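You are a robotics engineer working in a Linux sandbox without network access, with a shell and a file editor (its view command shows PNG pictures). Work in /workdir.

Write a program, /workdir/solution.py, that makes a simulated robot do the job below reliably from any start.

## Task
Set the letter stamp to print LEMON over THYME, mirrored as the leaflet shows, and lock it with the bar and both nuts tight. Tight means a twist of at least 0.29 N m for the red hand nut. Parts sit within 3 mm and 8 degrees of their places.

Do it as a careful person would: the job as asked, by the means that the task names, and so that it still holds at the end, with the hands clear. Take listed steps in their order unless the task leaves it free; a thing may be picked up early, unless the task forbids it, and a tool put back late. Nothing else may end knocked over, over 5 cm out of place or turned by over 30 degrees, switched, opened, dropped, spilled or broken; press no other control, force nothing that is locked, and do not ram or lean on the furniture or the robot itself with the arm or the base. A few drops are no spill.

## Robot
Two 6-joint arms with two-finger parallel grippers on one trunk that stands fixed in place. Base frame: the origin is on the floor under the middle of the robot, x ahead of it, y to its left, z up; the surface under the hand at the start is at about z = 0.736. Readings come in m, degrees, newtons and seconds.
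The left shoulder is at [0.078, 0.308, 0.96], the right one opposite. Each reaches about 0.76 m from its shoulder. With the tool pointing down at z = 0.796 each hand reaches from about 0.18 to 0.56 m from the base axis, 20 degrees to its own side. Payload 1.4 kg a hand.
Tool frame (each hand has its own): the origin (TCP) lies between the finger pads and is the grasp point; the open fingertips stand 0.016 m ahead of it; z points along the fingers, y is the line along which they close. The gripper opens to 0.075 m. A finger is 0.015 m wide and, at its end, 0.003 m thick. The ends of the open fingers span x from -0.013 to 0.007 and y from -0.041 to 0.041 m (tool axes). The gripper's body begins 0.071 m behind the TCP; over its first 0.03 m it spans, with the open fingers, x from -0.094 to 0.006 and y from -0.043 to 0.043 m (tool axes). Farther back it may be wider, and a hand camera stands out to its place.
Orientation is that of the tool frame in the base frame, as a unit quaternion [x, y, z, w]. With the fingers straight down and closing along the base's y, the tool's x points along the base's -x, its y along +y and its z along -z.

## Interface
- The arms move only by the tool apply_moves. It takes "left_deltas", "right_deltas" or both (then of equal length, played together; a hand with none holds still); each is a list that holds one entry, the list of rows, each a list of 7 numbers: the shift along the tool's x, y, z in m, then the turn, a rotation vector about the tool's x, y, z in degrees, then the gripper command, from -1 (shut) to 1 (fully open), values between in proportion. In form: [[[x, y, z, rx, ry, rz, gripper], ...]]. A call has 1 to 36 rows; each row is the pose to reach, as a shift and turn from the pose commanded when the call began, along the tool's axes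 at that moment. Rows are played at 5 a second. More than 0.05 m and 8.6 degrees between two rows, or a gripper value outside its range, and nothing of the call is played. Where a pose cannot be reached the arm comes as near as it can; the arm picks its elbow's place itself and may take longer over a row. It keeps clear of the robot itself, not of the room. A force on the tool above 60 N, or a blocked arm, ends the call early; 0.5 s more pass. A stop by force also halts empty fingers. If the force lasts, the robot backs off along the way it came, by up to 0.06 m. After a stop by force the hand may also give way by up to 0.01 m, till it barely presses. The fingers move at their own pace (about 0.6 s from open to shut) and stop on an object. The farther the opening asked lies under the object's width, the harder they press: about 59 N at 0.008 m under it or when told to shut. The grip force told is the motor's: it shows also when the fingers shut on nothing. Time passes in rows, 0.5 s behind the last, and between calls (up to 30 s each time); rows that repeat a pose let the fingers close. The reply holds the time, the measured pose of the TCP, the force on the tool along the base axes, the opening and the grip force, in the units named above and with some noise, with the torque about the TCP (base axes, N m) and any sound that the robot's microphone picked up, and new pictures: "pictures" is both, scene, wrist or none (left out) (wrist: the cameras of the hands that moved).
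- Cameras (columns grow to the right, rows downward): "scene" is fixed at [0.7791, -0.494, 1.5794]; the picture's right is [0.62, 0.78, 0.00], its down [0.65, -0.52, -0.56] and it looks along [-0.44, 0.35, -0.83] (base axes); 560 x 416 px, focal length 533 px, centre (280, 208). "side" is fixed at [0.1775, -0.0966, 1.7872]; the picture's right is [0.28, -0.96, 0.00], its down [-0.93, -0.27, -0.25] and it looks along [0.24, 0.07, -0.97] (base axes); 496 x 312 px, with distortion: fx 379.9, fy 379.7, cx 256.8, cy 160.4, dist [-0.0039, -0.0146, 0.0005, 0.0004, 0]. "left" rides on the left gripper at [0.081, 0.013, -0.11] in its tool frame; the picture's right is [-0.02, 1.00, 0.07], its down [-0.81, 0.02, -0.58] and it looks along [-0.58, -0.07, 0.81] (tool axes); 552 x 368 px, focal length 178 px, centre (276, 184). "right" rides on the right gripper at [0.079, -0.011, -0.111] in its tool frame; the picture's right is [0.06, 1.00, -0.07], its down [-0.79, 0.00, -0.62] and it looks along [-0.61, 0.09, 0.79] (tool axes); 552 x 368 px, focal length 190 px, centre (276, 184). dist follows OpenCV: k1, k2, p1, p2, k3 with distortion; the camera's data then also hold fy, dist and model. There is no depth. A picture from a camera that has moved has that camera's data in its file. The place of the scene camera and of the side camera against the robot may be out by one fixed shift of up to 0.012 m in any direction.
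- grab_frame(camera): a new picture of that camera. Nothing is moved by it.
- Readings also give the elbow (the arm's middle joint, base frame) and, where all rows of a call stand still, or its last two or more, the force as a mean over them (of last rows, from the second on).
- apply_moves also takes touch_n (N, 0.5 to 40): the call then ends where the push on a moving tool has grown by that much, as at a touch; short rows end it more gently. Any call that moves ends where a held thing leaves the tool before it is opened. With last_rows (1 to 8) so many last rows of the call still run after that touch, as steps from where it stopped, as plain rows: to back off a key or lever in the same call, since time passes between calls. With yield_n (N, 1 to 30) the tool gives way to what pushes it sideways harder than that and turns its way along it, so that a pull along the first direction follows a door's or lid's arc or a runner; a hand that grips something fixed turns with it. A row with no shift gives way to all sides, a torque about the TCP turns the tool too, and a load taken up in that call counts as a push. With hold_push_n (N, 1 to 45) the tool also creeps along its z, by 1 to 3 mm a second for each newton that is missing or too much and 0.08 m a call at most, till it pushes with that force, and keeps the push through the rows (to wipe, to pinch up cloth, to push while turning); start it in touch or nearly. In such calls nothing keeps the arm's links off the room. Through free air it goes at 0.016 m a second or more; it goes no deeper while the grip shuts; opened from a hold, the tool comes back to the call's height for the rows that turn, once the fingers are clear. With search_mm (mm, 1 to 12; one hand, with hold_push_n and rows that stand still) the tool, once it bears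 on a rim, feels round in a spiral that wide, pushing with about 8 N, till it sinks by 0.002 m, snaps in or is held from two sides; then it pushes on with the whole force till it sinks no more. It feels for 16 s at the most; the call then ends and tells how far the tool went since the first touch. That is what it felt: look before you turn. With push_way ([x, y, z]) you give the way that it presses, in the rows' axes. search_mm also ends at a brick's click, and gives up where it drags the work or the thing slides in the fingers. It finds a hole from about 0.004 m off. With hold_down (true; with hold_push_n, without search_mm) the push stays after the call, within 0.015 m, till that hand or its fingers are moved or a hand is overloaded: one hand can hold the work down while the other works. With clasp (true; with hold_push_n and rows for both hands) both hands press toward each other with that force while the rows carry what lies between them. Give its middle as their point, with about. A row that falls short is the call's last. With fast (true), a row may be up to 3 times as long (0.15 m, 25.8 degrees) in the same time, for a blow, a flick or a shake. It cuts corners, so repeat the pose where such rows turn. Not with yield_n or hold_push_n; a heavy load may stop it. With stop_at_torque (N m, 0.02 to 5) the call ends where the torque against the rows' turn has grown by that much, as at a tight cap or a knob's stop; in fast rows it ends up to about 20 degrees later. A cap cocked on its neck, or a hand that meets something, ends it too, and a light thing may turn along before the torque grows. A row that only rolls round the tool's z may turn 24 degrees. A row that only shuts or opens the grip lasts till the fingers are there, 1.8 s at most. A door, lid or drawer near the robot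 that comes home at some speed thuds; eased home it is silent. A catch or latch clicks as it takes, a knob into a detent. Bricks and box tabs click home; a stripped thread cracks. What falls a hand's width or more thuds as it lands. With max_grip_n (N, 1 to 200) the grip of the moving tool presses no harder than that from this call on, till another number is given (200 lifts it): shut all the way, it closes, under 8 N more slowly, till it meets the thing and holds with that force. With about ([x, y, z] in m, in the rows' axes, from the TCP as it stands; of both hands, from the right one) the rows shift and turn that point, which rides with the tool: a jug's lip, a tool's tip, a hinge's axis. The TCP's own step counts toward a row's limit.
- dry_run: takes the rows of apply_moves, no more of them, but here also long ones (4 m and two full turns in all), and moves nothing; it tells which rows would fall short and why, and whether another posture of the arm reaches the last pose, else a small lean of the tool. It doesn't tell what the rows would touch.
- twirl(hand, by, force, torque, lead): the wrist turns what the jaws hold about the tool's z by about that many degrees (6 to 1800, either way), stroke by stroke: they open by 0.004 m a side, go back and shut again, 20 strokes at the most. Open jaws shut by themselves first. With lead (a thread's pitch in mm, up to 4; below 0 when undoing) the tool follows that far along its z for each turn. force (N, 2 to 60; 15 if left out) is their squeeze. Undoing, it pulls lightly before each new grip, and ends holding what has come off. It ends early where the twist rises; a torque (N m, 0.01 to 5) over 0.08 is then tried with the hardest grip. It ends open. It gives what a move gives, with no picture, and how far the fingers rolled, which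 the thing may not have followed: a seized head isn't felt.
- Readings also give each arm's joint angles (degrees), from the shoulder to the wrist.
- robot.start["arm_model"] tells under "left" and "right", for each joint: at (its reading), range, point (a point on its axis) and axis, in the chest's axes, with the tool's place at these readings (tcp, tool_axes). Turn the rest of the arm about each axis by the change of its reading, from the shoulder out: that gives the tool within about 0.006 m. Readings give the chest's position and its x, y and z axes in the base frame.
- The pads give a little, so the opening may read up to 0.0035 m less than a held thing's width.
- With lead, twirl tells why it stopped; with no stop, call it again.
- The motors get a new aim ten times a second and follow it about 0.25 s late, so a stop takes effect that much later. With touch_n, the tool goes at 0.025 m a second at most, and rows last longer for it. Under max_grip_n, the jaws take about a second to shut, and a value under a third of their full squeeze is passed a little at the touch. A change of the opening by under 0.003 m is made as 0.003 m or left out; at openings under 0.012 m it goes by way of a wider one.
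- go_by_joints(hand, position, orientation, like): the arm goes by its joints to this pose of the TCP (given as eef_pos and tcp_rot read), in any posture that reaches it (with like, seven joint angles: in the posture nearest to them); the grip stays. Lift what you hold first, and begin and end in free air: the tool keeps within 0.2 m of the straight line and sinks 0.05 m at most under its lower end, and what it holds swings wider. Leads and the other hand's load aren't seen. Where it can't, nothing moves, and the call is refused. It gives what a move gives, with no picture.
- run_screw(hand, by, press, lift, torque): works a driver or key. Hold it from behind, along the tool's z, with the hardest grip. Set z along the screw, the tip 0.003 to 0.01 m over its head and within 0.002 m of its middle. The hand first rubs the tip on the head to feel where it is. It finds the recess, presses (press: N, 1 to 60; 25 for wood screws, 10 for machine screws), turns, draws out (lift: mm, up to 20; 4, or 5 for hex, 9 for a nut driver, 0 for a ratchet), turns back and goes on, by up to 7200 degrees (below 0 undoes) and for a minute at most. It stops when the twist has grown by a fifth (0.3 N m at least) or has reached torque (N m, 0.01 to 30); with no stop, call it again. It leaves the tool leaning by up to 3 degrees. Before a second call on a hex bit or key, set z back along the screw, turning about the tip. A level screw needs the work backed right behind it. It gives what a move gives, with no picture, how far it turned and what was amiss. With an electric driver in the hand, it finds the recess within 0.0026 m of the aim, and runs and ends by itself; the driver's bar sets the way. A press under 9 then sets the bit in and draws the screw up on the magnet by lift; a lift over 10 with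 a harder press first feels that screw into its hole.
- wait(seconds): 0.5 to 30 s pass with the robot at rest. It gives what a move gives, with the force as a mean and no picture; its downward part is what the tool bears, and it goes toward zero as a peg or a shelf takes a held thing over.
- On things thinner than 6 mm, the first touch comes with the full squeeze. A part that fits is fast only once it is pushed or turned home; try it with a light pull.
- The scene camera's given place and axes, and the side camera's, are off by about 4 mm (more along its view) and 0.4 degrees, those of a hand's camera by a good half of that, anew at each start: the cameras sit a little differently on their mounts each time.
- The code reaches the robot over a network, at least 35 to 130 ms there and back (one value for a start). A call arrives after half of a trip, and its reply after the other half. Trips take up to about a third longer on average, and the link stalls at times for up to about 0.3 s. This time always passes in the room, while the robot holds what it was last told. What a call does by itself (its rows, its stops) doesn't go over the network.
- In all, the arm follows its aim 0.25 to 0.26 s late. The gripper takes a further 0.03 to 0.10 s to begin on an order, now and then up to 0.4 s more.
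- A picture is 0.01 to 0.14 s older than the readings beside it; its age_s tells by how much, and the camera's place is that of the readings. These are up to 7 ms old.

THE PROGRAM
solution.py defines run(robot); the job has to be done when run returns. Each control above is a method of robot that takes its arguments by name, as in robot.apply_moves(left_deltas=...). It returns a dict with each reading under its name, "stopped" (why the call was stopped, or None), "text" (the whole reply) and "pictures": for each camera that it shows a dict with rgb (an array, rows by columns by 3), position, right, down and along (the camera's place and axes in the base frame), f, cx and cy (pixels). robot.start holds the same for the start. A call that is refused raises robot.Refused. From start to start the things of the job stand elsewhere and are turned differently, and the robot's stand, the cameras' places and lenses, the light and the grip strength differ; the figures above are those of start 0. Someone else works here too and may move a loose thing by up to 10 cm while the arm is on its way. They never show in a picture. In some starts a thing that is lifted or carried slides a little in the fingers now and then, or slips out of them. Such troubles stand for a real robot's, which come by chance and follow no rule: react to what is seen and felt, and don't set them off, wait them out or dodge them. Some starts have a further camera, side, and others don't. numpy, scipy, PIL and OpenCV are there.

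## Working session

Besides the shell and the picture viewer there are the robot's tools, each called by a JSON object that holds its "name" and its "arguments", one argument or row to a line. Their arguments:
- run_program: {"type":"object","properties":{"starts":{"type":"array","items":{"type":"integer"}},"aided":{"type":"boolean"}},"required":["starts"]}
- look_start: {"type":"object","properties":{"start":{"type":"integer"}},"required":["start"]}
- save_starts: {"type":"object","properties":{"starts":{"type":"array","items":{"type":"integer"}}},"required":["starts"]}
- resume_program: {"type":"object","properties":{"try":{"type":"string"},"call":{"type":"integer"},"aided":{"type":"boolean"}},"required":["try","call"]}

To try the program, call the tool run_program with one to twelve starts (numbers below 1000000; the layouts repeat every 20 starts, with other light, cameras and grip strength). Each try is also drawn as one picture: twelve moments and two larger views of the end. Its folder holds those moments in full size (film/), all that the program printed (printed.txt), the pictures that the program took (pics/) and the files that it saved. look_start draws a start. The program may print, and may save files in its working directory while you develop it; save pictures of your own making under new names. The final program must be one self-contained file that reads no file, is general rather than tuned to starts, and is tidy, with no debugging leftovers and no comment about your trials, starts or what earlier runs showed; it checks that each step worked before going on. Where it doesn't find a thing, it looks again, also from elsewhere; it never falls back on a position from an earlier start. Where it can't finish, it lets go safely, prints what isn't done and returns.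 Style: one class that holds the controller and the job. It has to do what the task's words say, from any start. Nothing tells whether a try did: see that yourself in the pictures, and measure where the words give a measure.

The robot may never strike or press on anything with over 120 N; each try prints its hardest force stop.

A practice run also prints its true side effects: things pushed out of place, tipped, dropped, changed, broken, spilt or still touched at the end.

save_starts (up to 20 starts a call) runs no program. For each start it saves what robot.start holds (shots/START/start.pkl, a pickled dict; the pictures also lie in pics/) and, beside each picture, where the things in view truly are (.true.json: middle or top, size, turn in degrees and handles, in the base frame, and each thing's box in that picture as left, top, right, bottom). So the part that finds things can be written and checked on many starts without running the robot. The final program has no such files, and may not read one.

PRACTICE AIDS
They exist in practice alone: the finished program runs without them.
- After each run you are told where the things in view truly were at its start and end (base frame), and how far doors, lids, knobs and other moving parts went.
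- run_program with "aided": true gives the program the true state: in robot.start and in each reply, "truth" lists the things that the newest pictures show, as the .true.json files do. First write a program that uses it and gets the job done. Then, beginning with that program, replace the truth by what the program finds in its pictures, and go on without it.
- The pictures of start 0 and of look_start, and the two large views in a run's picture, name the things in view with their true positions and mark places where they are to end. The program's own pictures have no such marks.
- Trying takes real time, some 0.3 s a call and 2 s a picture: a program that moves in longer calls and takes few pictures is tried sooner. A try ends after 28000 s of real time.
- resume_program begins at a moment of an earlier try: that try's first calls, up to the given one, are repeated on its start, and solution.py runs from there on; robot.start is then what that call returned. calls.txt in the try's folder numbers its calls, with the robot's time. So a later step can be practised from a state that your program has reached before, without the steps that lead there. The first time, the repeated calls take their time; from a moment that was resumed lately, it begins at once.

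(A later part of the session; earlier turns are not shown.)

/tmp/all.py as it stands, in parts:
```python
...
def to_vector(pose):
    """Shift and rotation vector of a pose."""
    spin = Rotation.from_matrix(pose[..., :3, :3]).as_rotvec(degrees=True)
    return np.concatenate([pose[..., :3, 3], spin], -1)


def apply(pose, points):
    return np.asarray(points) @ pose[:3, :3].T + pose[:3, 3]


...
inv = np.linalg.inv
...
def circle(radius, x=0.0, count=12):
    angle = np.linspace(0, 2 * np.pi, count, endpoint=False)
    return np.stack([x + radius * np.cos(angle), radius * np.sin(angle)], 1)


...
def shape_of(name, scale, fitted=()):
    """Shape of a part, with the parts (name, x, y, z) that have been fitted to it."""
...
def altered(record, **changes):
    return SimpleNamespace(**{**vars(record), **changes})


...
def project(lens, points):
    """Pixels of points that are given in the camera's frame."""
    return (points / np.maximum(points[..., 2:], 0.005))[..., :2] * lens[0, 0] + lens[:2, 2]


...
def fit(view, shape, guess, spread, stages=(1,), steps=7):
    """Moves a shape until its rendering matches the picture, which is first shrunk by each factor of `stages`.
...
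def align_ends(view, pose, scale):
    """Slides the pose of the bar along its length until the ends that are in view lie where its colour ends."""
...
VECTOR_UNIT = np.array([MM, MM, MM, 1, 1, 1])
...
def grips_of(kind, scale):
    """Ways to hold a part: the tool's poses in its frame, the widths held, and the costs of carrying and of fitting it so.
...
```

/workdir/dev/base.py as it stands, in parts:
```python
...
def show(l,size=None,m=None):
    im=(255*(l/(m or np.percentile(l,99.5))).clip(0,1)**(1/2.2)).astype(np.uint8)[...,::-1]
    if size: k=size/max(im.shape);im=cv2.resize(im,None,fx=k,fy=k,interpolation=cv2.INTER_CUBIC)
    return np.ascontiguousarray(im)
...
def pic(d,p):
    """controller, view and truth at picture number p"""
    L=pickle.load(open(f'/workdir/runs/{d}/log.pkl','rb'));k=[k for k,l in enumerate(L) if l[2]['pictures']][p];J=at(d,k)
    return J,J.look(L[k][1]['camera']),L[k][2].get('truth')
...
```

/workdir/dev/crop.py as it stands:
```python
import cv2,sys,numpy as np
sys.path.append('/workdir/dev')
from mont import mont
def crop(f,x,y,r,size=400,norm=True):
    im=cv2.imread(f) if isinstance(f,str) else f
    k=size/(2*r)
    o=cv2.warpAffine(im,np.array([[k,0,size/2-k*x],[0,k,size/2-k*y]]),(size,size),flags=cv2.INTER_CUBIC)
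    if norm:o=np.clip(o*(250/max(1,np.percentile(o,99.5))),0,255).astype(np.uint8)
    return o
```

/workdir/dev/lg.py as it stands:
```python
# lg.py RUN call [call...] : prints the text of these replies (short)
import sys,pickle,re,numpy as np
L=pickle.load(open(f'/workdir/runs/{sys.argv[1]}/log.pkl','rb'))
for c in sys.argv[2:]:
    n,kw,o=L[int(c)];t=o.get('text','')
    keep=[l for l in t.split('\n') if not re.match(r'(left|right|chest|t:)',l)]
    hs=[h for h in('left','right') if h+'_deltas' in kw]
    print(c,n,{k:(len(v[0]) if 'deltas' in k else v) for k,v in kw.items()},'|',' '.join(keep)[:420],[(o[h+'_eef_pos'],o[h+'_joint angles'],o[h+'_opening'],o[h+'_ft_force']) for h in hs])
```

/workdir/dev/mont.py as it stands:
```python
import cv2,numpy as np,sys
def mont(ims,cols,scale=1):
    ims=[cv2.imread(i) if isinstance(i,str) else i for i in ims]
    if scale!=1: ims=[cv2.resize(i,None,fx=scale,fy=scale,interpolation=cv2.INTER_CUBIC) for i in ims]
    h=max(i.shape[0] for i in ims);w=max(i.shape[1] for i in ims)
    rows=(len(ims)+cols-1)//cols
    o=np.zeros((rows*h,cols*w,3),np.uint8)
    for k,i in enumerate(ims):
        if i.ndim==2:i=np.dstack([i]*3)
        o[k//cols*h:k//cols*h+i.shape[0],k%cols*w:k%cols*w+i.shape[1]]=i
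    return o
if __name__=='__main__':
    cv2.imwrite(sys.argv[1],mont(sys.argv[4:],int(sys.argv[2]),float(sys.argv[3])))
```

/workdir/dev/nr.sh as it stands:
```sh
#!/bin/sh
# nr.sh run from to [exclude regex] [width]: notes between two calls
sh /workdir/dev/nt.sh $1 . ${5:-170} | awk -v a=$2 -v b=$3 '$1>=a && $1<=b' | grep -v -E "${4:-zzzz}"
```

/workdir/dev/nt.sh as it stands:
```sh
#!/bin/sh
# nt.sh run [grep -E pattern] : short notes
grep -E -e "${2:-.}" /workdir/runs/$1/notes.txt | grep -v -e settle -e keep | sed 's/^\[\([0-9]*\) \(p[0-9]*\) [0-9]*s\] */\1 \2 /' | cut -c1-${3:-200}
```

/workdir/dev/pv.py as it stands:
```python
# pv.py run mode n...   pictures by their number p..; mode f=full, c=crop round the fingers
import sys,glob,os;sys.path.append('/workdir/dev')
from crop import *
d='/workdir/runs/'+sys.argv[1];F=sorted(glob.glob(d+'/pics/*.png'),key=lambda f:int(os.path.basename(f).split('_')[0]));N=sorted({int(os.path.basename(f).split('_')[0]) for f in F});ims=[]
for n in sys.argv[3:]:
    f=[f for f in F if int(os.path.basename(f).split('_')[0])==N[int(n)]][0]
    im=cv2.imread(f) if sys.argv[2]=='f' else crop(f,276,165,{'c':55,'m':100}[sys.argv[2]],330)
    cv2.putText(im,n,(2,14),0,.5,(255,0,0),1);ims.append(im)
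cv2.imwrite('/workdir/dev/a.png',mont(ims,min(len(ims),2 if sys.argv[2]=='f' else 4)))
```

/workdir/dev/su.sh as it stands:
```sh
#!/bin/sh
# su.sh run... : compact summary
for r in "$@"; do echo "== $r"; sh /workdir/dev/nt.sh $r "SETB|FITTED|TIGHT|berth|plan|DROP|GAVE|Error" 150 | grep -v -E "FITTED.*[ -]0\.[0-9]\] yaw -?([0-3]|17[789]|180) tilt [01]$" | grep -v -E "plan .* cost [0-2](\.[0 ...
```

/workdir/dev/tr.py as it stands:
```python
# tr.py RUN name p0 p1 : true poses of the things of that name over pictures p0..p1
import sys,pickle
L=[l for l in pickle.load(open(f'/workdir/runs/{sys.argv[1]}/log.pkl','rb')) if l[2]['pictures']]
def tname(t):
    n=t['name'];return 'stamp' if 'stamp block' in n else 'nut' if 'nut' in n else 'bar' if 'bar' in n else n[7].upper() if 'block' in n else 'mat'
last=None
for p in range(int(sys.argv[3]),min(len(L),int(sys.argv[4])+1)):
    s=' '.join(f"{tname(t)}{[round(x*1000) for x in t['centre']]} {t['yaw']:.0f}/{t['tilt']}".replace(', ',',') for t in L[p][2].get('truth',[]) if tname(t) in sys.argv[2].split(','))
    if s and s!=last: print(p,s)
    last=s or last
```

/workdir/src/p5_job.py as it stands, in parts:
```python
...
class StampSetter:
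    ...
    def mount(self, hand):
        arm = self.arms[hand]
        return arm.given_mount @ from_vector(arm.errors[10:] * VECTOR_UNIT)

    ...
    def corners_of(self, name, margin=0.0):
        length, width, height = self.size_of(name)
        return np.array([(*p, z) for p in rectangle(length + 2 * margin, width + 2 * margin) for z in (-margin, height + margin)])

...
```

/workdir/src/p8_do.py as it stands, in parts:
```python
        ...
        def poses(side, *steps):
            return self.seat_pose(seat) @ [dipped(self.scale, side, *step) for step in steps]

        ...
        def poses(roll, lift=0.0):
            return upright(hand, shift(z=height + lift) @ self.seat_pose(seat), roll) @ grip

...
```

{"name": "run_program", "arguments": {
  "starts": [114,116,117,118,119,105,109,111],
  "aided": true
}}

```text
start 114: the program ran to its end; ended at 1295 s after 803 calls; force stops 0; side effects: none; picture: runs/042_start114/film.png
truly, at the start (base frame, m): letter stamp block middle [0.549, -0.13, 0.759], turned -162.0 degrees; letter l block middle [0.657, 0.257, 0.742], turned 6.0 degrees; letter e block middle [0.397, -0.046, 0.751], turned -103.0 degrees; letter m block middle [0.332, -0.021, 0.751], turned 55.0 degrees; letter o block middle [0.503, 0.027, 0.751], turned -62.0 degrees; letter n block middle [0.361, -0.255, 0.751], turned 147.0 degrees; letter t block middle [0.444, 0.191, 0.751], turned 85.0 degrees; letter h block middle [0.37, 0.148, 0.751], turned 18.0 degrees; letter y block middle [0.428, 0.001, 0.751], turned 90.0 degrees; letter m block middle [0.381, -0.349, 0.751], turned 99.0 degrees; letter e block middle [0.447, -0.268, 0.751], turned 86.0 degrees; brass lock bar middle [0.428, -0.163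, 0.739], turned -77.0 degrees; red hand nut middle [0.433, 0.054, 0.742], turned 138.0 degrees; red hand nut middle [0.377, -0.172, 0.742], turned -95.0 degrees; short type mat middle [0.558, -0.346, 0.738], turned -87.0 degrees; letter a block middle [0.535, 0.146, 0.755], turned -92.0 degrees
truly, at the end (base frame, m): letter stamp block middle [0.406, -0.044, 0.759], turned 108.0 degrees; letter l block middle [0.43, -0.068, 0.774], turned -72.0 degrees; letter e block middle [0.381, -0.02, 0.774], turned -71.0 degrees; letter m block middle [0.421, -0.039, 0.774], turned -72.0 degrees; letter o block middle [0.416, -0.024, 0.774], turned 108.0 degrees; letter n block middle [0.412, -0.009, 0.774], turned 108.0 degrees; letter t block middle [0.4, -0.078, 0.774], turned -71.0 degrees; letter h block middle [0.395, -0.064, 0.774], turned -72.0 degrees; letter y block middle [0.39, -0.049, 0.774], turned -70.0 degrees; letter m block middle [0.385, -0.034, 0.774], turned -70.0 degrees; letter e block middle [0.426, -0.054, 0.774], turned -72.0 degrees; brass lock bar middle [0.513, -0.071, 0.743], turned 104.0 degrees; red hand nut middle [0.434, 0.054, 0.742], turned 139.0 degrees; red hand nut middle [0.377, -0.172, 0.742], turned -95.0 degrees; short type mat middle [0.558, -0.346, 0.738], turned -87.0 degrees; letter a block middle [0.535, 0.146, 0.755], turned -92.0 degrees
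Not done, as the bar is out of reach: bar, nut, nut

start 116: the program ran to its end; ended at 1205 s after 716 calls; force stops 0; side effects: none; picture: runs/042_start116/film.png
truly, at the start (base frame, m): letter stamp block middle [0.461, -0.078, 0.756], turned -1.0 degrees; letter l block middle [0.588, -0.143, 0.748], turned 48.0 degrees; letter e block middle [0.307, -0.372, 0.748], turned 129.0 degrees; letter m block middle [0.596, 0.014, 0.748], turned -140.0 degrees; letter o block middle [0.495, 0.229, 0.752], turned -30.0 degrees; letter n block middle [0.595, 0.086, 0.748], turned -94.0 degrees; letter t block middle [0.307, -0.09, 0.748], turned -149.0 degrees; letter h block middle [0.421, -0.192, 0.748], turned 56.0 degrees; letter y block middle [0.267, -0.288, 0.748], turned -139.0 degrees; letter m block middle [0.653, 0.203, 0.748], turned 13.0 degrees; letter e block middle [0.515, -0.151, 0.748], turned -145.0 degrees; brass lock bar middle [0.337, -0.134, 0.736], turned -88.0 degrees; red hand nut middle [0.364, 0.003, 0.739], turned -83.0 degrees; red hand nut middle [0.412, -0.52, 0.739], turned 171.0 degrees; letter a block middle [0.44, 0.137, 0.752], turned -93.0 degrees; short type mat middle [0.461, -0.358, 0.734], turned -93.0 degrees
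truly, at the end (base frame, m): letter stamp block middle [0.481, -0.085, 0.756], turned -3.0 degrees; letter l block middle [0.514, -0.07, 0.772], turned -3.0 degrees; letter e block middle [0.307, -0.372, 0.748], turned 129.0 degrees; letter m block middle [0.482, -0.068, 0.772], turned -3.0 degrees; letter o block middle [0.466, -0.067, 0.772], turned -2.0 degrees; letter n block middle [0.44, -0.066, 0.77], turned -3.0 degrees; letter t block middle [0.307, -0.09, 0.748], turned -149.0 degrees; letter h block middle [0.421, -0.192, 0.748], turned 56.0 degrees; letter y block middle [0.267, -0.288, 0.748], turned -139.0 degrees; letter m block middle [0.638, 0.274, 0.748], turned 70.0 degrees; letter e block middle [0.498, -0.07, 0.772], turned -3.0 degrees; brass lock bar middle [0.337, -0.134, 0.736], turned -88.0 degrees; red hand nut middle [0.364, 0.003, 0.739], turned -83.0 degrees; red hand nut middle [0.412, -0.52, 0.739], turned 171.0 degrees; short type mat middle [0.461, -0.358, 0.734], turned -93.0 degrees; letter a block middle [0.44, 0.137, 0.752], turned -93.0 degrees
Not done, as no N was found: N, T, H, Y, M, E, bar, nut, nut

start 117: the program ran to its end; ended at 1105 s after 625 calls; force stops 0; side effects: none; picture: runs/042_start117/film.png
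truly, at the start (base frame, m): letter stamp block middle [0.647, -0.188, 0.775], turned -64.0 degrees; letter l block middle [0.528, -0.13, 0.767], turned -138.0 degrees; letter e block middle [0.436, -0.451, 0.767], turned 17.0 degrees; letter m block middle [0.455, -0.14, 0.767], turned -65.0 degrees; letter o block middle [0.554, -0.165, 0.767], turned -152.0 degrees; letter n block middle [0.524, -0.278, 0.767], turned 160.0 degrees; letter t block middle [0.472, 0.04, 0.767], turned -39.0 degrees; letter h block middle [0.57, 0.057, 0.771], turned 44.0 degrees; letter y block middle [0.556, -0.33, 0.767], turned -69.0 degrees; letter m block middle [0.476, -0.101, 0.767], turned -131.0 degrees; letter e block middle [0.49, -0.03, 0.767], turned -145.0 degrees; brass lock bar middle [0.503, -0.248, 0.754], turned -91.0 degrees; red hand nut middle [0.744, -0.217, 0.756], turned 73.0 degrees; red hand nut middle [0.47, -0.396, 0.756], turned -107.0 degrees; letter a block middle [0.598, 0.027, 0.771], turned -91.0 degrees; long type mat middle [0.631, 0.055, 0.752], turned -85.0 degrees
truly, at the end (base frame, m): letter stamp block middle [0.53, -0.23, 0.775], turned -103.0 degrees; letter l block middle [0.522, -0.193, 0.791], turned 77.0 degrees; letter e block middle [0.54, -0.267, 0.791], turned 77.0 degrees; letter m block middle [0.544, -0.251, 0.791], turned 77.0 degrees; letter o block middle [0.51, -0.243, 0.791], turned -103.0 degrees; letter n block middle [0.506, -0.259, 0.791], turned 77.0 degrees; letter t block middle [0.555, -0.201, 0.791], turned 77.0 degrees; letter h block middle [0.552, -0.217, 0.791], turned 77.0 degrees; letter y block middle [0.547, -0.234, 0.791], turned 77.0 degrees; letter m block middle [0.514, -0.226, 0.791],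 turned 77.0 degrees; letter e block middle [0.518, -0.21, 0.791], turned 77.0 degrees; brass lock bar middle [0.532, 0.003, 0.754], turned -76.0 degrees; red hand nut middle [0.744, -0.217, 0.756], turned 73.0 degrees; red hand nut middle [0.47, -0.396, 0.756], turned -107.0 degrees; short type mat middle [0.627, -0.438, 0.752], turned -92.0 degrees
Not done, as the bar is out of reach: bar, nut, nut

start 118: the program ran to its end; ended at 1661 s after 1022 calls; force stops 0; side effects: none; picture: runs/042_start118/film.png
truly, at the start (base frame, m): letter stamp block middle [0.496, -0.051, 0.756], turned -79.0 degrees; letter l block middle [0.488, 0.337, 0.748], turned 114.0 degrees; letter e block middle [0.393, -0.044, 0.748], turned -168.0 degrees; letter m block middle [0.317, 0.118, 0.748], turned -37.0 degrees; letter o block middle [0.337, -0.044, 0.748], turned -84.0 degrees; letter n block middle [0.594, -0.228, 0.748], turned -139.0 degrees; letter t block middle [0.393, -0.095, 0.748], turned 94.0 degrees; letter h block middle [0.469, -0.179, 0.748], turned -17.0 degrees; letter y block middle [0.641, -0.282, 0.748], turned -165.0 degrees; letter m block middle [0.593, 0.122, 0.748], turned -173.0 degrees; letter e block middle [0.386, 0.01, 0.748], turned -93.0 degrees; brass lock bar middle [0.341, -0.161, 0.736], turned -84.0 degrees; red hand nut middle [0.586, -0.056, 0.739], turned 63.0 degrees; red hand nut middle [0.317, -0.327, 0.739], turned 83.0 degrees; letter a block middle [0.439, 0.147, 0.752], turned -91.0 degrees; long type mat middle [0.472, 0.175, 0.735], turned -85.0 degrees
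truly, at the end (base frame, m): letter stamp block middle [0.419, -0.062, 0.756], turned -91.0 degrees; letter l block middle [0.404, -0.031, 0.771], turned 89.0 degrees; letter e block middle [0.404, -0.047, 0.771], turned 89.0 degrees; letter m block middle [0.403, -0.062, 0.771], turned 88.0 degrees; letter o block middle [0.403, -0.077, 0.771], turned 89.0 degrees; letter n block middle [0.403, -0.093, 0.771], turned -92.0 degrees; letter t block middle [0.435, -0.032, 0.771], turned 89.0 degrees; letter h block middle [0.435, -0.047, 0.771], turned -91.0 degrees; letter y block middle [0.435, -0.062, 0.771], turned 89.0 degrees; letter m block middle [0.435, -0.078, 0.771], turned 89.0 degrees; letter e block middle [0.434, -0.093, 0.771], turned 89.0 degrees; brass lock bar middle [0.419, -0.063, 0.766], turned 89.0 degrees; red hand nut middle [0.42, 0.005, 0.776], turned -45.0 degrees; red hand nut middle [0.418, -0.129, 0.776], turned -148.0 degrees; short type mat middle [0.509, -0.298, 0.735], turned -85.0 degrees; letter a block middle [0.439, 0.147, 0.752], turned -91.0 degrees

start 119: the program ran to its end; ended at 1579 s after 969 calls; force stops 0; side effects: none; picture: runs/042_start119/film.png
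truly, at the start (base frame, m): letter stamp block middle [0.42, -0.045, 0.758], turned -110.0 degrees; letter l block middle [0.244, 0.255, 0.75], turned -135.0 degrees; letter e block middle [0.582, 0.084, 0.75], turned 8.0 degrees; letter m block middle [0.548, -0.177, 0.754], turned -18.0 degrees; letter o block middle [0.505, 0.141, 0.754], turned 177.0 degrees; letter n block middle [0.321, 0.064, 0.75], turned 33.0 degrees; letter t block middle [0.617, 0.181, 0.75], turned 86.0 degrees; letter h block middle [0.422, -0.187, 0.754], turned 19.0 degrees; letter y block middle [0.369, 0.136, 0.754], turned 31.0 degrees; letter m block middle [0.319, -0.257, 0.75], turned -167.0 degrees; letter e block middle [0.549, -0.046, 0.75], turned -46.0 degrees; brass lock bar middle [0.294, -0.075, 0.738], turned -97.0 degrees; red hand nut middle [0.514, 0.386, 0.74], turned -161.0 degrees; red hand nut middle [0.484, -0.41, 0.74], turned 134.0 degrees; letter a block middle [0.401, 0.18, 0.754], turned -87.0 degrees; long type mat middle [0.432, 0.21, 0.736], turned -82.0 degrees
truly, at the end (base frame, m): letter stamp block middle [0.415, -0.052, 0.758], turned -120.0 degrees; letter l block middle [0.417, -0.015, 0.773], turned 60.0 degrees; letter e block middle [0.409, -0.03, 0.773], turned 60.0 degrees; letter m block middle [0.402, -0.044, 0.773], turned 59.0 degrees; letter o block middle [0.394, -0.057, 0.773], turned 60.0 degrees; letter n block middle [0.385, -0.071, 0.773], turned -121.0 degrees; letter t block middle [0.446, -0.033, 0.773], turned 60.0 degrees; letter h block middle [0.438, -0.046, 0.773], turned 60.0 degrees; letter y block middle [0.43, -0.061, 0.773], turned 60.0 degrees; letter m block middle [0.422, -0.074, 0.773], turned 60.0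 degrees; letter e block middle [0.414, -0.088, 0.773], turned 60.0 degrees; brass lock bar middle [0.416, -0.052, 0.769], turned -120.0 degrees; red hand nut middle [0.38, -0.113, 0.779], turned 32.0 degrees; red hand nut middle [0.451, 0.008, 0.779], turned 142.0 degrees; letter a block middle [0.401, 0.18, 0.754], turned -87.0 degrees; letter r block middle [0.463, 0.24, 0.754], turned -80.0 degrees

start 105: the program ran to its end; ended at 2042 s after 1305 calls; force stops 0; side effects: none; picture: runs/042_start105/film.png
truly, at the start (base frame, m): letter stamp block middle [0.414, -0.191, 0.764], turned 89.0 degrees; letter l block middle [0.527, -0.134, 0.756], turned -162.0 degrees; letter e block middle [0.201, -0.368, 0.756], turned -143.0 degrees; letter m block middle [0.506, -0.101, 0.756], turned -60.0 degrees; letter o block middle [0.255, 0.115, 0.756], turned -141.0 degrees; letter n block middle [0.26, -0.388, 0.756], turned 112.0 degrees; letter t block middle [0.551, -0.231, 0.756], turned 54.0 degrees; letter h block middle [0.486, -0.522, 0.756], turned 80.0 degrees; letter y block middle [0.432, -0.073, 0.756], turned -111.0 degrees; letter m block middle [0.346, -0.098, 0.756], turned 30.0 degrees; letter e block middle [0.541, 0.044, 0.756], turned -102.0 degrees; brass lock bar middle [0.243, -0.255, 0.744], turned -94.0 degrees; red hand nut middle [0.535, 0.195, 0.746], turned -109.0 degrees; red hand nut middle [0.316, -0.208, 0.746], turned 46.0 degrees; letter a block middle [0.377, 0.044, 0.76], turned -95.0 degrees; long type mat middle [0.412, 0.069, 0.742], turned -90.0 degrees
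truly, at the end (base frame, m): letter stamp block middle [0.326, -0.155, 0.764], turned 98.0 degrees; letter l block middle [0.347, -0.186, 0.78], turned -83.0 degrees; letter e block middle [0.305, -0.124, 0.78], turned -82.0 degrees; letter m block middle [0.343, -0.153, 0.78], turned -83.0 degrees; letter o block middle [0.34, -0.137, 0.78], turned -82.0 degrees; letter n block middle [0.339, -0.12, 0.78], turned -82.0 degrees; letter t block middle [0.313, -0.19, 0.78], turned -82.0 degrees; letter h block middle [0.311, -0.174, 0.78], turned -82.0 degrees; letter y block middle [0.309, -0.158, 0.78], turned -82.0 degrees; letter m block middle [0.307, -0.141, 0.78], turned -82.0 degrees; letter e block middle [0.345, -0.17, 0.78], turned -83.0 degrees; brass lock bar middle [0.326, -0.156, 0.776], turned 98.0 degrees; red hand nut middle [0.316, -0.084, 0.786], turned 133.0 degrees; red hand nut middle [0.335, -0.227, 0.786], turned -47.0 degrees; short type mat middle [0.412, -0.406, 0.742], turned -90.0 degrees; letter r block middle [0.447, 0.094, 0.76], turned -88.0 degrees

start 109: the program ran to its end; ended at 1678 s after 1010 calls; force stops 0; side effects: none; picture: runs/042_start109/film.png
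truly, at the start (base frame, m): letter stamp block middle [0.55, 0.04, 0.761], turned 175.0 degrees; letter l block middle [0.484, 0.15, 0.757], turned -157.0 degrees; letter e block middle [0.385, 0.284, 0.753], turned 111.0 degrees; letter m block middle [0.6, 0.332, 0.757], turned -157.0 degrees; letter o block middle [0.701, 0.312, 0.753], turned -37.0 degrees; letter n block middle [0.354, -0.188, 0.753], turned 44.0 degrees; letter t block middle [0.394, -0.329, 0.753], turned -67.0 degrees; letter h block middle [0.399, 0.084, 0.753], turned -8.0 degrees; letter y block middle [0.535, -0.155, 0.757], turned 106.0 degrees; letter m block middle [0.474, -0.192, 0.756], turned 67.0 degrees; letter e block middle [0.549, 0.388, 0.753], turned 111.0 degrees; brass lock bar middle [0.406, -0.073, 0.74], turned -88.0 degrees; red hand nut middle [0.561, -0.055, 0.742], turned -8.0 degrees; red hand nut middle [0.425, -0.269, 0.742], turned -96.0 degrees; short type mat middle [0.559, -0.216, 0.737], turned -82.0 degrees; letter a block middle [0.512, 0.208, 0.757], turned -90.0 degrees
truly, at the end (base frame, m): letter stamp block middle [0.439, 0.01, 0.761], turned -128.0 degrees; letter l block middle [0.445, 0.049, 0.778], turned 51.0 degrees; letter e block middle [0.431, -0.028, 0.778], turned 52.0 degrees; letter m block middle [0.424, 0.022, 0.778], turned 51.0 degrees; letter o block middle [0.414, 0.008, 0.778], turned -129.0 degrees; letter n block middle [0.402, -0.006, 0.778], turned 52.0 degrees; letter t block middle [0.475, 0.026, 0.778], turned 52.0 degrees; letter h block middle [0.464, 0.012, 0.778], turned -128.0 degrees; letter y block middle [0.453, -0.001, 0.778], turned 52.0 degrees; letter m block middle [0.442, -0.015, 0.778], turned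 52.0 degrees; letter e block middle [0.435, 0.035, 0.778], turned 52.0 degrees; brass lock bar middle [0.439, 0.01, 0.774], turned 52.0 degrees; red hand nut middle [0.486, 0.07, 0.785], turned -45.0 degrees; red hand nut middle [0.391, -0.05, 0.785], turned -94.0 degrees; letter a block middle [0.512, 0.208, 0.757], turned -90.0 degrees; long type mat middle [0.544, 0.236, 0.737], turned -84.0 degrees

start 111: the program ran to its end; ended at 1210 s after 877 calls; force stops 0; side effects: none; picture: runs/042_start111/film.png
truly, at the start (base frame, m): letter stamp block middle [0.462, -0.186, 0.767], turned 139.0 degrees; letter l block middle [0.343, -0.402, 0.759], turned -63.0 degrees; letter e block middle [0.474, -0.553, 0.759], turned 70.0 degrees; letter m block middle [0.618, -0.069, 0.759], turned 156.0 degrees; letter o block middle [0.555, 0.161, 0.763], turned -127.0 degrees; letter n block middle [0.316, 0.176, 0.759], turned 18.0 degrees; letter t block middle [0.525, 0.011, 0.763], turned -120.0 degrees; letter h block middle [0.334, -0.229, 0.759], turned -170.0 degrees; letter y block middle [0.577, -0.114, 0.759], turned 26.0 degrees; letter m block middle [0.702, -0.313, 0.759], turned 93.0 degrees; letter e block middle [0.631, 0.183, 0.759], turned 168.0 degrees; brass lock bar middle [0.323, -0.117, 0.747], turned -87.0 degrees; red hand nut middle [0.366, 0.038, 0.749], turned -56.0 degrees; red hand nut middle [0.585, -0.271, 0.749], turned -151.0 degrees; letter a block middle [0.466, 0.076, 0.763], turned -99.0 degrees; short type mat middle [0.477, -0.375, 0.745], turned -93.0 degrees
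truly, at the end (base frame, m): letter stamp block middle [0.429, -0.132, 0.767], turned 115.0 degrees; letter l block middle [0.457, -0.153, 0.782], turned -65.0 degrees; letter e block middle [0.474, -0.553, 0.759], turned 70.0 degrees; letter m block middle [0.444, -0.125, 0.782], turned -65.0 degrees; letter o block middle [0.437, -0.111, 0.782], turned -65.0 degrees; letter n block middle [0.431, -0.096, 0.782], turned -65.0 degrees; letter t block middle [0.428, -0.167, 0.782], turned -65.0 degrees; letter h block middle [0.422, -0.153, 0.782], turned -65.0 degrees; letter y block middle [0.483, 0.024, 0.754], turned -168.0 degrees; letter m block middle [0.702, -0.313, 0.759], turned 93.0 degrees; letter e block middle [0.451, -0.139, 0.782], turned -65.0 degrees; brass lock bar middle [0.323, -0.117, 0.747], turned -87.0 degrees; red hand nut middle [0.366, 0.038, 0.749], turned -56.0 degrees; red hand nut middle [0.585, -0.271, 0.749], turned -151.0 degrees; short type mat middle [0.477, -0.375, 0.745], turned -93.0 degrees; letter a block middle [0.444, 0.088, 0.763], turned -104.0 degrees
Not done, as there were too many setbacks: Y, M, E, bar, nut, nut
```

```bash
cd /workdir; sh dev/su.sh 042_start114 042_start117 042_start116
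```

```text
== 042_start114
65 p34 berth 10.68 work [14.7] [0.54 -0.13] 18.17 from [0.54 -0.13] 18.17 None 0 []
76 p39 plan ? left 11.13 take 0.68 grip 26 t39 [0.34 0.06]
79 p40 SETBACK a part was not in its place
79 p40 berth 10.68 work [14.7] [0.54 -0.13] 18.17 from [0.54 -0.13] 18.17 None 0 []
81 p41 plan ? left 13.16 take 2.71 grip 26 t39 [0.35 0.06]
106 p47 berth 10.68 work [14.7] [0.54 -0.13] 18.17 from [0.54 -0.13] 18.17 None 0 []
108 p48 plan ? right 6.99 take 1.23 grip 62 t40 [0.52 -0.33]
133 p54 berth 10.68 work [14.7] [0.54 -0.13] 18.17 from [0.54 -0.13] 18.17 None 0 []
237 p79 plan O left 4.55 take 0.14 grip 14 t9 [0.36 0.01]
333 p101 plan T left 4.74 take 0 grip 67 t0 [0.36 0.01]
500 p140 plan E right 4.38 take 0 grip 40 tilt 0 [0.36 0.01]
553 p153 berth 9.43 work [4.6] [0.41 -0.07] -70 from [0.54 -0.14] 12 right 44 [bar]
555 p154 berth 9.43 work [4.6] [0.41 -0.07] -70 from [0.54 -0.14] 12 right 44 [bar]
555 p154 plan bar right 8.04 take 1.27 grip 57 t0 [0.4 -0.29]
582 p160 berth 6.63 work [4.6] [0.41 -0.07] -70 from [0.54 -0.14] 12 right 44 []
675 p179 SETBACK a part was not in its seat
703 p184 SETBACK the grip missed
791 p223 SETBACK the grip missed
800 p227 GAVE UP the bar is out of reach
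== 042_start117
65 p34 berth 27.9 work [12.1] [0.54 -0.2] 80 from [0.65 -0.17] 117.74 right 321 [L O bar N bar]
67 p35 berth 27.9 work [12.1] [0.54 -0.2] 80 from [0.65 -0.17] 117.74 right 321 [L O bar N bar]
69 p36 berth 27.9 work [12.1] [0.54 -0.2] 80 from [0.65 -0.17] 117.74 right 321 [L O bar N bar]
73 p38 berth 25.1 work [12.1] [0.54 -0.2] 80 from [0.65 -0.17] 117.74 right 321 [L O N bar]
75 p39 berth 25.1 work [12.1] [0.54 -0.2] 80 from [0.65 -0.17] 117.74 right 321 [L O N bar]
79 p41 berth 25.1 work [12.1] [0.54 -0.2] 80 from [0.65 -0.17] 117.74 right 321 [L O N bar]
79 p41 plan L right 5.41 take 0.31 grip 43 tilt 30 [0.45 -0.33]
102 p47 berth 22.3 work [12.1] [0.54 -0.2] 80 from [0.65 -0.17] 117.74 right 321 [O N bar]
102 p47 plan O right 5.34 take 0.12 grip 15 t19 [0.45 -0.19]
128 p53 berth 19.5 work [12.1] [0.54 -0.2] 80 from [0.65 -0.17] 117.74 right 321 [N bar]
128 p53 plan N right 9.01 take 3.37 grip 68 slack 10 t9 [0.53 -0.37]
152 p59 berth 16.7 work [12.1] [0.54 -0.2] 80 from [0.65 -0.17] 117.74 right 321 [bar]
152 p59 plan bar left 108.48 take 51.23 grip 12 t48 [0.53 0.03]
158 p60 SETBACK the hand was hindered
159 p60 berth 16.7 work [12.1] [0.54 -0.2] 80 from [0.65 -0.17] 117.74 right 321 [bar]
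159 p60 plan bar right 428.4 take 71.39 grip 38 t49 [0.53 0.01]
184 p66 berth 13.9 work [12.1] [0.54 -0.2] 80 from [0.65 -0.17] 117.74 right 321 []
203 p70 berth 10.65 work [14.7] [0.56 -0.2] 87.5 from [0.56 -0.2] 87.5 None 0 []
255 p81 FITTED [L 33 17 24] true [-0.2, -0.2, -1.0] yaw 0 tilt 0
288 p90 FITTED [E 16.5 17 24] true [0.8, -0.3, -1.0] yaw 0 tilt 0
324 p98 FITTED [M 0 17 24] true [-0.5, -0.5, -1.0] yaw 1 tilt 0
355 p105 FITTED [O -16.5 17 24] true [-0.8, -0.3, -1.0] yaw 179 tilt 0
386 p112 FITTED [N -33 17 24] true [0.3, -0.1, -1.0] yaw 1 tilt 0
388 p113 plan T right 3.06 take 2.51 grip 66 slack 10 t9 direct
420 p120 FITTED [T 33 -17 24] true [-0.0, 0.7, -1.0] yaw 0 tilt 0
422 p121 plan H left 4.65 take 0.29 grip 96 t20 [0.45 -0.01]
480 p134 FITTED [H 16.5 -17 24] true [0.4, -0.7, -1.0] yaw 1 tilt 0
484 p136 plan Y right 9.77 take 5.62 grip 12 t9 [0.45 -0.05]
539 p149 FITTED [Y 0 -17 24] true [0.3, 0.3, -1.0] yaw 1 tilt 0
570 p157 FITTED [M -16.5 -17 24] true [0.4, -0.3, -1.0] yaw 0 tilt 0
623 p173 FITTED [E -33 -17 24] true [0.3, -0.5, -1.0] yaw 0 tilt 0
623 p173 berth 20.36 work [10] [0.46 -0.04] 90 from [0.54 -0.21] 78.19 right 136 [bar]
623 p173 GAVE UP the bar is out of reach
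== 042_start116
65 p34 berth 13.64 work [17.6] [0.46 -0.08] -1.05 from [0.46 -0.08] -1.05 None 0 []
112 p45 plan E right 5.03 take 0.52 grip 38 tilt 20 [0.34 0.07]
172 p59 plan M left 5.32 take 0.47 grip 44 t40 [0.3 0.05]
312 p89 plan N left 4.92 take 0.27 grip 43 t29 [0.3 0.05]
395 p108 SETBACK a part was not in its seat
395 p108 DROPPED N
714 p252 GAVE UP no N was found
```

```bash
cd /workdir; sh dev/nr.sh 042_start116 340 400 "confirm|near" 150; python dev/pv.py 042_start116 m 100 101 102 103
```

```text
345 p97 touch 6.73 pressed 11.73 [-3.8 -4.5 17.2]
351 p98 grip 14.6 15.29 59.7 [0.37 0 -0.53]
353 p99 load 0.91 [0.1 0.16 -0.05 -0 0.01 0.01] 0.88 0.36
355 p100 load 0.62 [-0.38 -0.12 0.06 -0 -0.01 -0] 0.77 0.34
355 p100 stamp [0.71 0.72] 0.74 [3.1 -0.13 1.7 0.26 -0.43 -0.31]
358 p100 touch -3.69 pressed 1.31 [2.2 0 5]
359 p100 touch -3.67 pressed 5.33 [2.6 2.3 13.2]
361 p101 stamp [0.51 0.63] 0.73 [5.6 -2.8 2.5 0.13 -0.31 -0.72]
366 p101 insert 1 11.26 [-0.02 -3.5 8 -0.92 -0.12 0.23] [-1.8 0.3 30.2] attempt 0
369 p102 load 0.57 [0.73 -0.18 0.05 -0.01 -0 0] 0.69 0.15
369 p102 stamp [0.43 0.73] 0.74 [9.2 0.24 0.74 0.1 -0.16 -0.85]
372 p102 touch 16.25 pressed 21.25 [-8.9 -1 35.7]
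374 p103 stamp [0.56 0.63] 0.76 [4.3 1.3 2.7 0.11 -0.26 -0.14]
378 p103 insert -1 -5.85 [-2.8 -0.51 -6 0.14 0.74 -0.3] [0.5 0.7 -1.5] attempt 1
384 p104 stamp [0.63 0.63] 0.98 [0.08 -0.56 1.1 0.46 -0.15 -0.38]
384 p104 letter not read None
386 p105 stamp [0.74 0.75] 1 [-3.7 0.54 -0.1 -0.13 0.75 0.29]
386 p105 letter not read 0
388 p106 stamp [0.65] 1 [1.5 1.1 0.4 0.04 0.68 -0.07]
388 p106 letter not read 70
390 p107 stamp [0.75 0.75] 0.99 [0.14 -3.4 -0.86 -0.42 -0.08 -0.32]
390 p107 letter not read -70
392 p108 stamp [0.59 0.6] 0.82 [2.7 1.6 1.9 0.27 -0.41 0.16]
395 p108 SETBACK a part was not in its seat
395 p108 DROPPED N
```

View /workdir/dev/a.png

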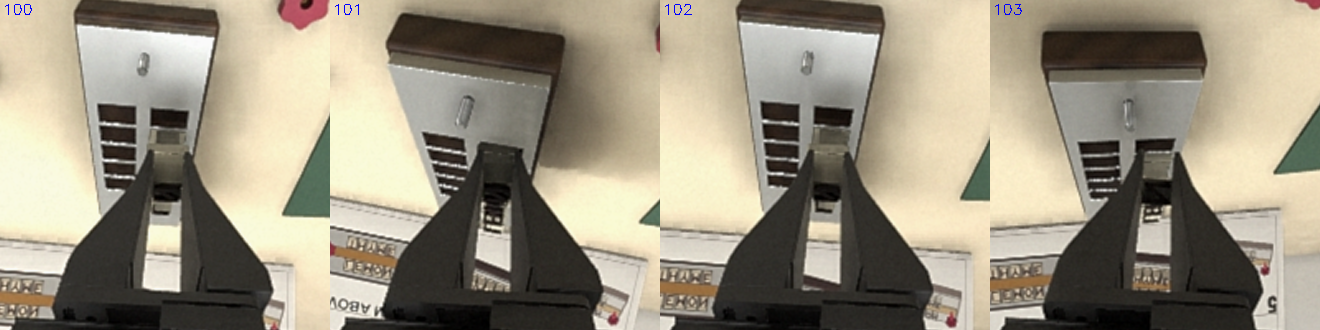

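```bash
cd /workdir; python dev/tr.py 042_start116 N,O,stamp 98 105 | cut -c1-220; grep -E "^\[(35[3-9]|36.|37.) " runs/042_start116/notes.txt | grep settle | cut -c1-200; python dev/lg.py 042_start116 354 356 357 358 359 360 362 363 364 365 366 368 370 371 372 | cut -c1-200
```

```text
98 stamp[461,-81,756] -1/0 O[445,-64,772] -3/0 N[307,51,748] 151/0
99 stamp[461,-81,756] -1/0 O[445,-64,772] -3/0 N[309,53,812] 151/0
100 stamp[461,-81,756] -1/0 O[445,-64,772] -3/0 N[429,-64,811] 0/1
101 stamp[465,-84,756] -1/0 O[449,-67,772] -3/0 N[431,-66,778] -1/17
102 stamp[477,-86,756] -3/0 O[463,-68,772] -2/0 N[448,-69,810] -2/2
103 stamp[479,-86,756] -3/0 O[468,-68,774] -3/17 N[439,-70,799] -17/59
104 stamp[481,-85,756] -3/0 O[466,-67,772] -2/0 N[440,-66,770] -3/90
[362 p101 587s]   settle [3.2 -0.5 -0.5] dq [-1 1.7 -2.4 0.36 1.2 -0.56] res [-0.02 0.07 0.2 -0.89 0.85 0.43] trim [-0.01 0.11 -0.22 0.04 0.15 0.05]
[363 p101 588s]   settle [3.1 -0.5 -0.4] dq [-0.02 0.07 0.2 -0.89 0.85 0.43] res [-0.1 0.1 0.08 -0.73 0.56 0.16] trim [-0.02 0.13 -0.11 -0.1 0.2 0.09]
[364 p101 589s]   settle [3 -0.39 -0.3] dq [-0.1 0.1 0.08 -0.73 0.56 0.16] res [-0.08 0.21 -0.16 -0.42 0.59 0.21] trim [-0.03 0.16 -0.08 -0.24 0.2 0.1]
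[375 p103 613s]   settle [-2.2 -0.15 0.88] dq [-0.2 1.1 -1.3 -0.47 0.02 -0.33] res [0.13 -0.37 0.32 0.19 -0.06 -0.18] trim [-0.04 0.23 -0.16 -0.32 0.2 0.13]
[376 p103 614s]   settle [0.84 -0.16 0.04] dq [0.13 -0.37 0.32 0.19 -0.06 -0.18] res [-0.01 0.11 -0.22 0.11 0.15 -0.14] trim [-0.02 0.12 0 -0.28 0.19 0.11]
354 apply_moves {'right_deltas': 13, 'fast': True} |  [([0.4162, -0.0611, 0.8306], [32.2, 40.3, 0.0, 83.4, 47.4, 93.9, 32.8], 0.0146, [4.8, 2.8, -1.7])]
356 apply_moves {'right_deltas': 3, 'fast': True} |  [([0.4141, -0.0604, 0.8249], [32.4, 39.4, 0.0, 86.4, 44.1, 94.2, 34.0], 0.0146, [7.3, 4.5, -1.2])]
357 apply_moves {'right_deltas': 5, 'fast': True} |  [([0.4148, -0.0615, 0.7995], [32.3, 41.5, 0.0, 89.1, 39.1, 94.3, 34.0], 0.0146, [-5.1, -3.2, 2.0])]
358 apply_moves {'right_deltas': 5, 'fast': True} |  [([0.4137, -0.0596, 0.7894], [32.5, 42.8, 0.0, 89.4, 37.8, 94.1, 34.1], 0.0146, [2.2, 0.0, 5.0])]
359 apply_moves {'right_deltas': 4, 'fast': True} |  [([0.4143, -0.0613, 0.7886], [32.3, 42.7, 0.0, 89.8, 37.3, 94.2, 33.9], 0.0146, [2.6, 2.3, 13.2])]
360 apply_moves {'right_deltas': 8, 'fast': True} |  [([0.4128, -0.0587, 0.7934], [38.9, 38.4, 0.0, 97.3, 29.4, 111.0, 38.7], 0.0146, [5.2, 5.5, -1.7])]
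362 apply_moves {'right_deltas': 4, 'fast': True} |  [([0.4229, -0.062, 0.7928], [38.0, 40.0, 0.0, 94.7, 30.7, 111.3, 37.8], 0.0146, [-7.7, -4.6, 4.7])]
363 apply_moves {'right_deltas': 3, 'fast': True} |  [([0.423, -0.062, 0.7927], [38.0, 40.0, 0.0, 94.8, 30.6, 111.4, 37.9], 0.0146, [1.0, 4.8, 6.5])]
364 apply_moves {'right_deltas': 3, 'fast': True} |  [([0.4231, -0.0621, 0.7926], [38.0, 39.9, 0.0, 95.1, 30.2, 111.5, 37.9], 0.0146, [-4.8, -2.3, 7.0])]
365 apply_moves {'right_deltas': 36, 'fast': True} |  [([0.4309, -0.0636, 0.7926], [31.9, 44.7, 0.0, 85.0, 40.1, 96.8, 34.0], 0.0146, [-5.0, -3.9, 27.5])]
366 apply_moves {'right_deltas': 12, 'fast': True} |  [([0.4301, -0.0666, 0.7901], [31.0, 45.1, 0.0, 84.9, 40.3, 95.0, 33.0], 0.0146, [-1.8, 0.3, 30.2])]
368 apply_moves {'right_deltas': 3, 'fast': True} |  [([0.4327, -0.0647, 0.8286], [31.0, 42.2, 0.0, 80.7, 47.2, 94.8, 32.9], 0.0146, [3.2, 2.3, 1.0])]
370 apply_moves {'right_deltas': 3, 'fast': True} |  [([0.4357, -0.0621, 0.8196], [30.8, 43.5, 0.0, 80.6, 46.0, 94.4, 34.3], 0.0146, [-7.9, -4.6, 0.8])]
371 apply_moves {'right_deltas': 4, 'fast': True} |  [([0.4326, -0.0642, 0.8095], [30.8, 44.0, 0.0, 82.2, 44.2, 94.3, 34.0], 0.0146, [-5.7, -1.5, 28.6])]
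372 apply_moves {'right_deltas': 8, 'fast': True} |  [([0.4263, -0.0645, 0.8012], [30.9, 44.4, 0.0, 83.4, 43.6, 93.8, 34.1], 0.015, [-8.9, -1.0, 35.7])]
```

```bash
cd /workdir; sh dev/nr.sh 042_start114 600 803 "confirm|stamp \[" 150 | head -50; python dev/tr.py 042_start114 bar,stamp 168 186 | cut -c1-100
```

```text
604 p166 touch -1.58 pressed 3.42 [-1.8 -1.6 9.5]
608 p167 grip 15 15.15 50.7 [-0.12 0 -0.61]
610 p168 load 0.97 [0.37 0.02 0.05 0.07 0.2 0.1] 0 0.97
612 p169 load 0.87 [-11 0.29 2.9 0.01 0.06 -0.09] 0 0.93
616 p170 touch -5.39 pressed -0.39 [-0.7 -0.3 1.1]
617 p170 touch -9.66 pressed -0.66 [1.7 1 -1]
620 p171 load 0.9 [-4.5 -0.25 1.1 0 -0.04 -0.05] 0 0.94
624 p172 touch -2.53 pressed 2.47 [-0.8 -0.3 6.4]
625 p172 touch -2.56 pressed 6.44 [-2.7 -2.3 13.2]
631 p173 touch -6.45 pressed -0.45 [-3.4 -1.6 0.7]
632 p174 tap [-1.4 0] -6.45 [2.6 0.27 25.7] true [-15.8, 0.2, 25.0] yaw -180 tilt 10[(109.0, 0)][]
633 p175 miss [0.6 0.45]
635 p176 lower -0.53 [3 -1.5 13.7 -0.38 8.6 -0.13] [-4.8 -4 -1.6] true [-14.2, -1.4, 12.0] yaw -180 tilt 6[(109.0, 0)][]
638 p177 lower 9.59 [-4 2 3 0.5 0.66 0.01] [2.1 4.9 7.8] true [-15.5, 1.4, 12.0] yaw -180 tilt 9[(110.0, 0)][('L', 7), ('T', 7)]
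648 p178 touch -1.72 pressed 3.28 [5.1 2.4 7.9]
652 p178 touch 15.33 pressed 3.33 [3.8 2.1 9.5]
652 p178 bar end 15.33
654 p178 touch 0.9 pressed 5.9 [4.8 2.9 5.3]
654 p178 bar end 16.23
656 p178 touch 0.25 pressed 5.25 [5.4 2.9 5]
656 p178 bar end 16.48
658 p178 touch -0.3 pressed 4.7 [6.5 2.8 2.1]
658 p178 bar end 16.19
660 p178 touch -0.92 pressed 4.08 [6.1 2.4 3.2]
660 p178 bar end 15.26
662 p178 touch -1.95 pressed 3.05 [6.9 2.4 0.6]
662 p178 bar end 13.32
664 p178 touch -4.53 pressed 0.47 [7.7 4.4 -2.3]
665 p178 touch -11.01 pressed -0.01 [0.7 0.3 3.2]
666 p178 touch -17.4 pressed -0.4 [-4.4 -3.3 4.1]
667 p178 touch -21.2 pressed 1.8 [-0.9 -0.1 4.9]
675 p179 SETBACK a part was not in its seat
678 p180 load 0 [-0.03 -0.56 0.01 0 -0 0.04] 0 0.14
682 p180 touch 0.64 pressed 5.64 [-0.3 1.2 9.5]
689 p181 plan bar right cost 1.52 take 1.3 grip 59 slack 0 tilt 13.74 direct
696 p183 touch -1.73 pressed 3.27 [4.4 1.5 6.1]
702 p184 grip 7.6 15.15 50.9 [0.21 0 1.4]
703 p184 SETBACK the grip missed
706 p185 near bar 0.02 []
706 p185 near bar 0.14 []
709 p186 near bar 0.02 []
709 p186 near bar 0.14 []
711 p187 near bar 0.02 []
771 p216 near bar 0.02 []
771 p216 near bar 0.14 []
773 p217 near bar 0.02 []
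773 p217 near bar 0.14 []
775 p218 near bar 0.02 [[bar 0.54]]
775 p218 at (FALSE)
777 p219 near bar 0.02 [[bar 0.6]]
168 stamp[414,-74,759] 110/0 bar[402,-281,814] 74/1
169 stamp[414,-74,759] 110/0 bar[413,-71,813] 109/2
170 stamp[414,-74,759] 110/0 bar[409,-66,813] 110/10
171 stamp[413,-74,759] 109/0 bar[408,-62,813] 110/3
172 stamp[413,-74,759] 109/0 bar[408,-61,815] 108/10
173 stamp[413,-74,759] 109/0 bar[406,-62,807] 108/10
174 stamp[413,-74,759] 109/0 bar[408,-59,795] 109/10
175 stamp[413,-74,759] 109/0 bar[409,-59,795] 109/10
176 stamp[413,-74,759] 109/0 bar[407,-61,782] 109/6
177 stamp[410,-66,759] 110/0 bar[406,-51,782] 110/9
178 stamp[410,-66,759] 110/0 bar[406,-51,779] 110/7
179 stamp[405,-46,759] 110/0 bar[396,-34,774] 112/90
180 stamp[406,-44,759] 108/0 bar[516,-71,815] 105/90
181 stamp[406,-44,759] 108/0 bar[513,-71,743] 105/90
185 stamp[406,-44,759] 108/0 bar[514,-71,743] 104/90
```

```bash
cd /workdir; python dev/pv.py 042_start114 m 168 169 171 175
```

```text
(no output)
```

View /workdir/dev/a.png

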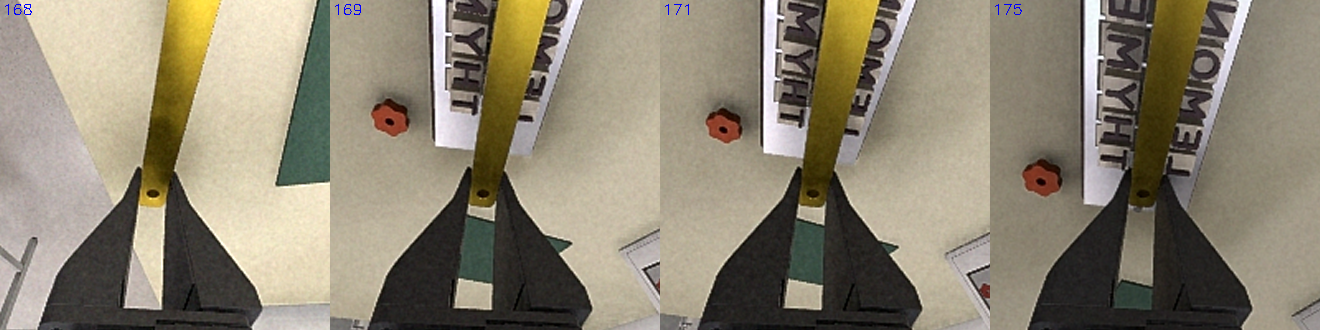

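```bash
cd /workdir; cat > dev/t60.py <<'E'
exec(open('/workdir/dev/base.py').read())
d='042_start114';ims=[]
for p in (168,169):
    J,v,T=pic(d,p);G=grips_of('bar',J.scale);held=inv(G.poses[59]);it=altered(v,pose=J.mount(v.hand))
    for k in range(2):
        hues=altered(it,light=0.5*(it.light+1e-4)/(it.light.max(2,keepdims=True)+1e-4))
        P=fit(hues,shape_of('bar',J.scale),held,[0.1,1,0.1,0.1,0.1,0.3],(4,2,1),3).pose;print('fit',to_vector(inv(held)@P)/VECTOR_UNIT)
        Q=align_ends(it,P,J.scale);print('ends',to_vector(inv(P)@Q)/VECTOR_UNIT);break
    im=show(v.light)
    for q in project(v.lens,apply(inv(it.pose)@P,J.corners_of('bar'))): cv2.circle(im,tuple(q.astype(int)),1,(0,0,255),-1)
    ims.append(im)
cv2.imwrite('dev/a.png',mont(ims,2))
E
python dev/t60.py; grep "plan bar" runs/042_start114/notes.txt | cut -c1-120
```

```text
fit [ 0.01  0.23  0.11  0.04  0.11 -0.23]
ends [ 0.32 -0.    0.   -0.   -0.   -0.  ]
fit [ 0.    0.39  0.01  0.01  0.06 -0.13]
ends [11.58 -0.    0.   -0.    0.    0.  ]
[555 p154 902s] plan bar right cost 8.04 take 1.27 grip 57 slack 0 tilt 0.04 [0.4 -0.29]
[597 p164 975s] plan bar right cost 1.35 take 1.28 grip 59 slack 0 tilt 12 direct
[689 p181 1135s] plan bar right cost 1.52 take 1.3 grip 59 slack 0 tilt 13.74 direct
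[779 p220 1261s] plan bar right cost 1.69 take 1.47 grip 59 slack 0 tilt 14 direct
```

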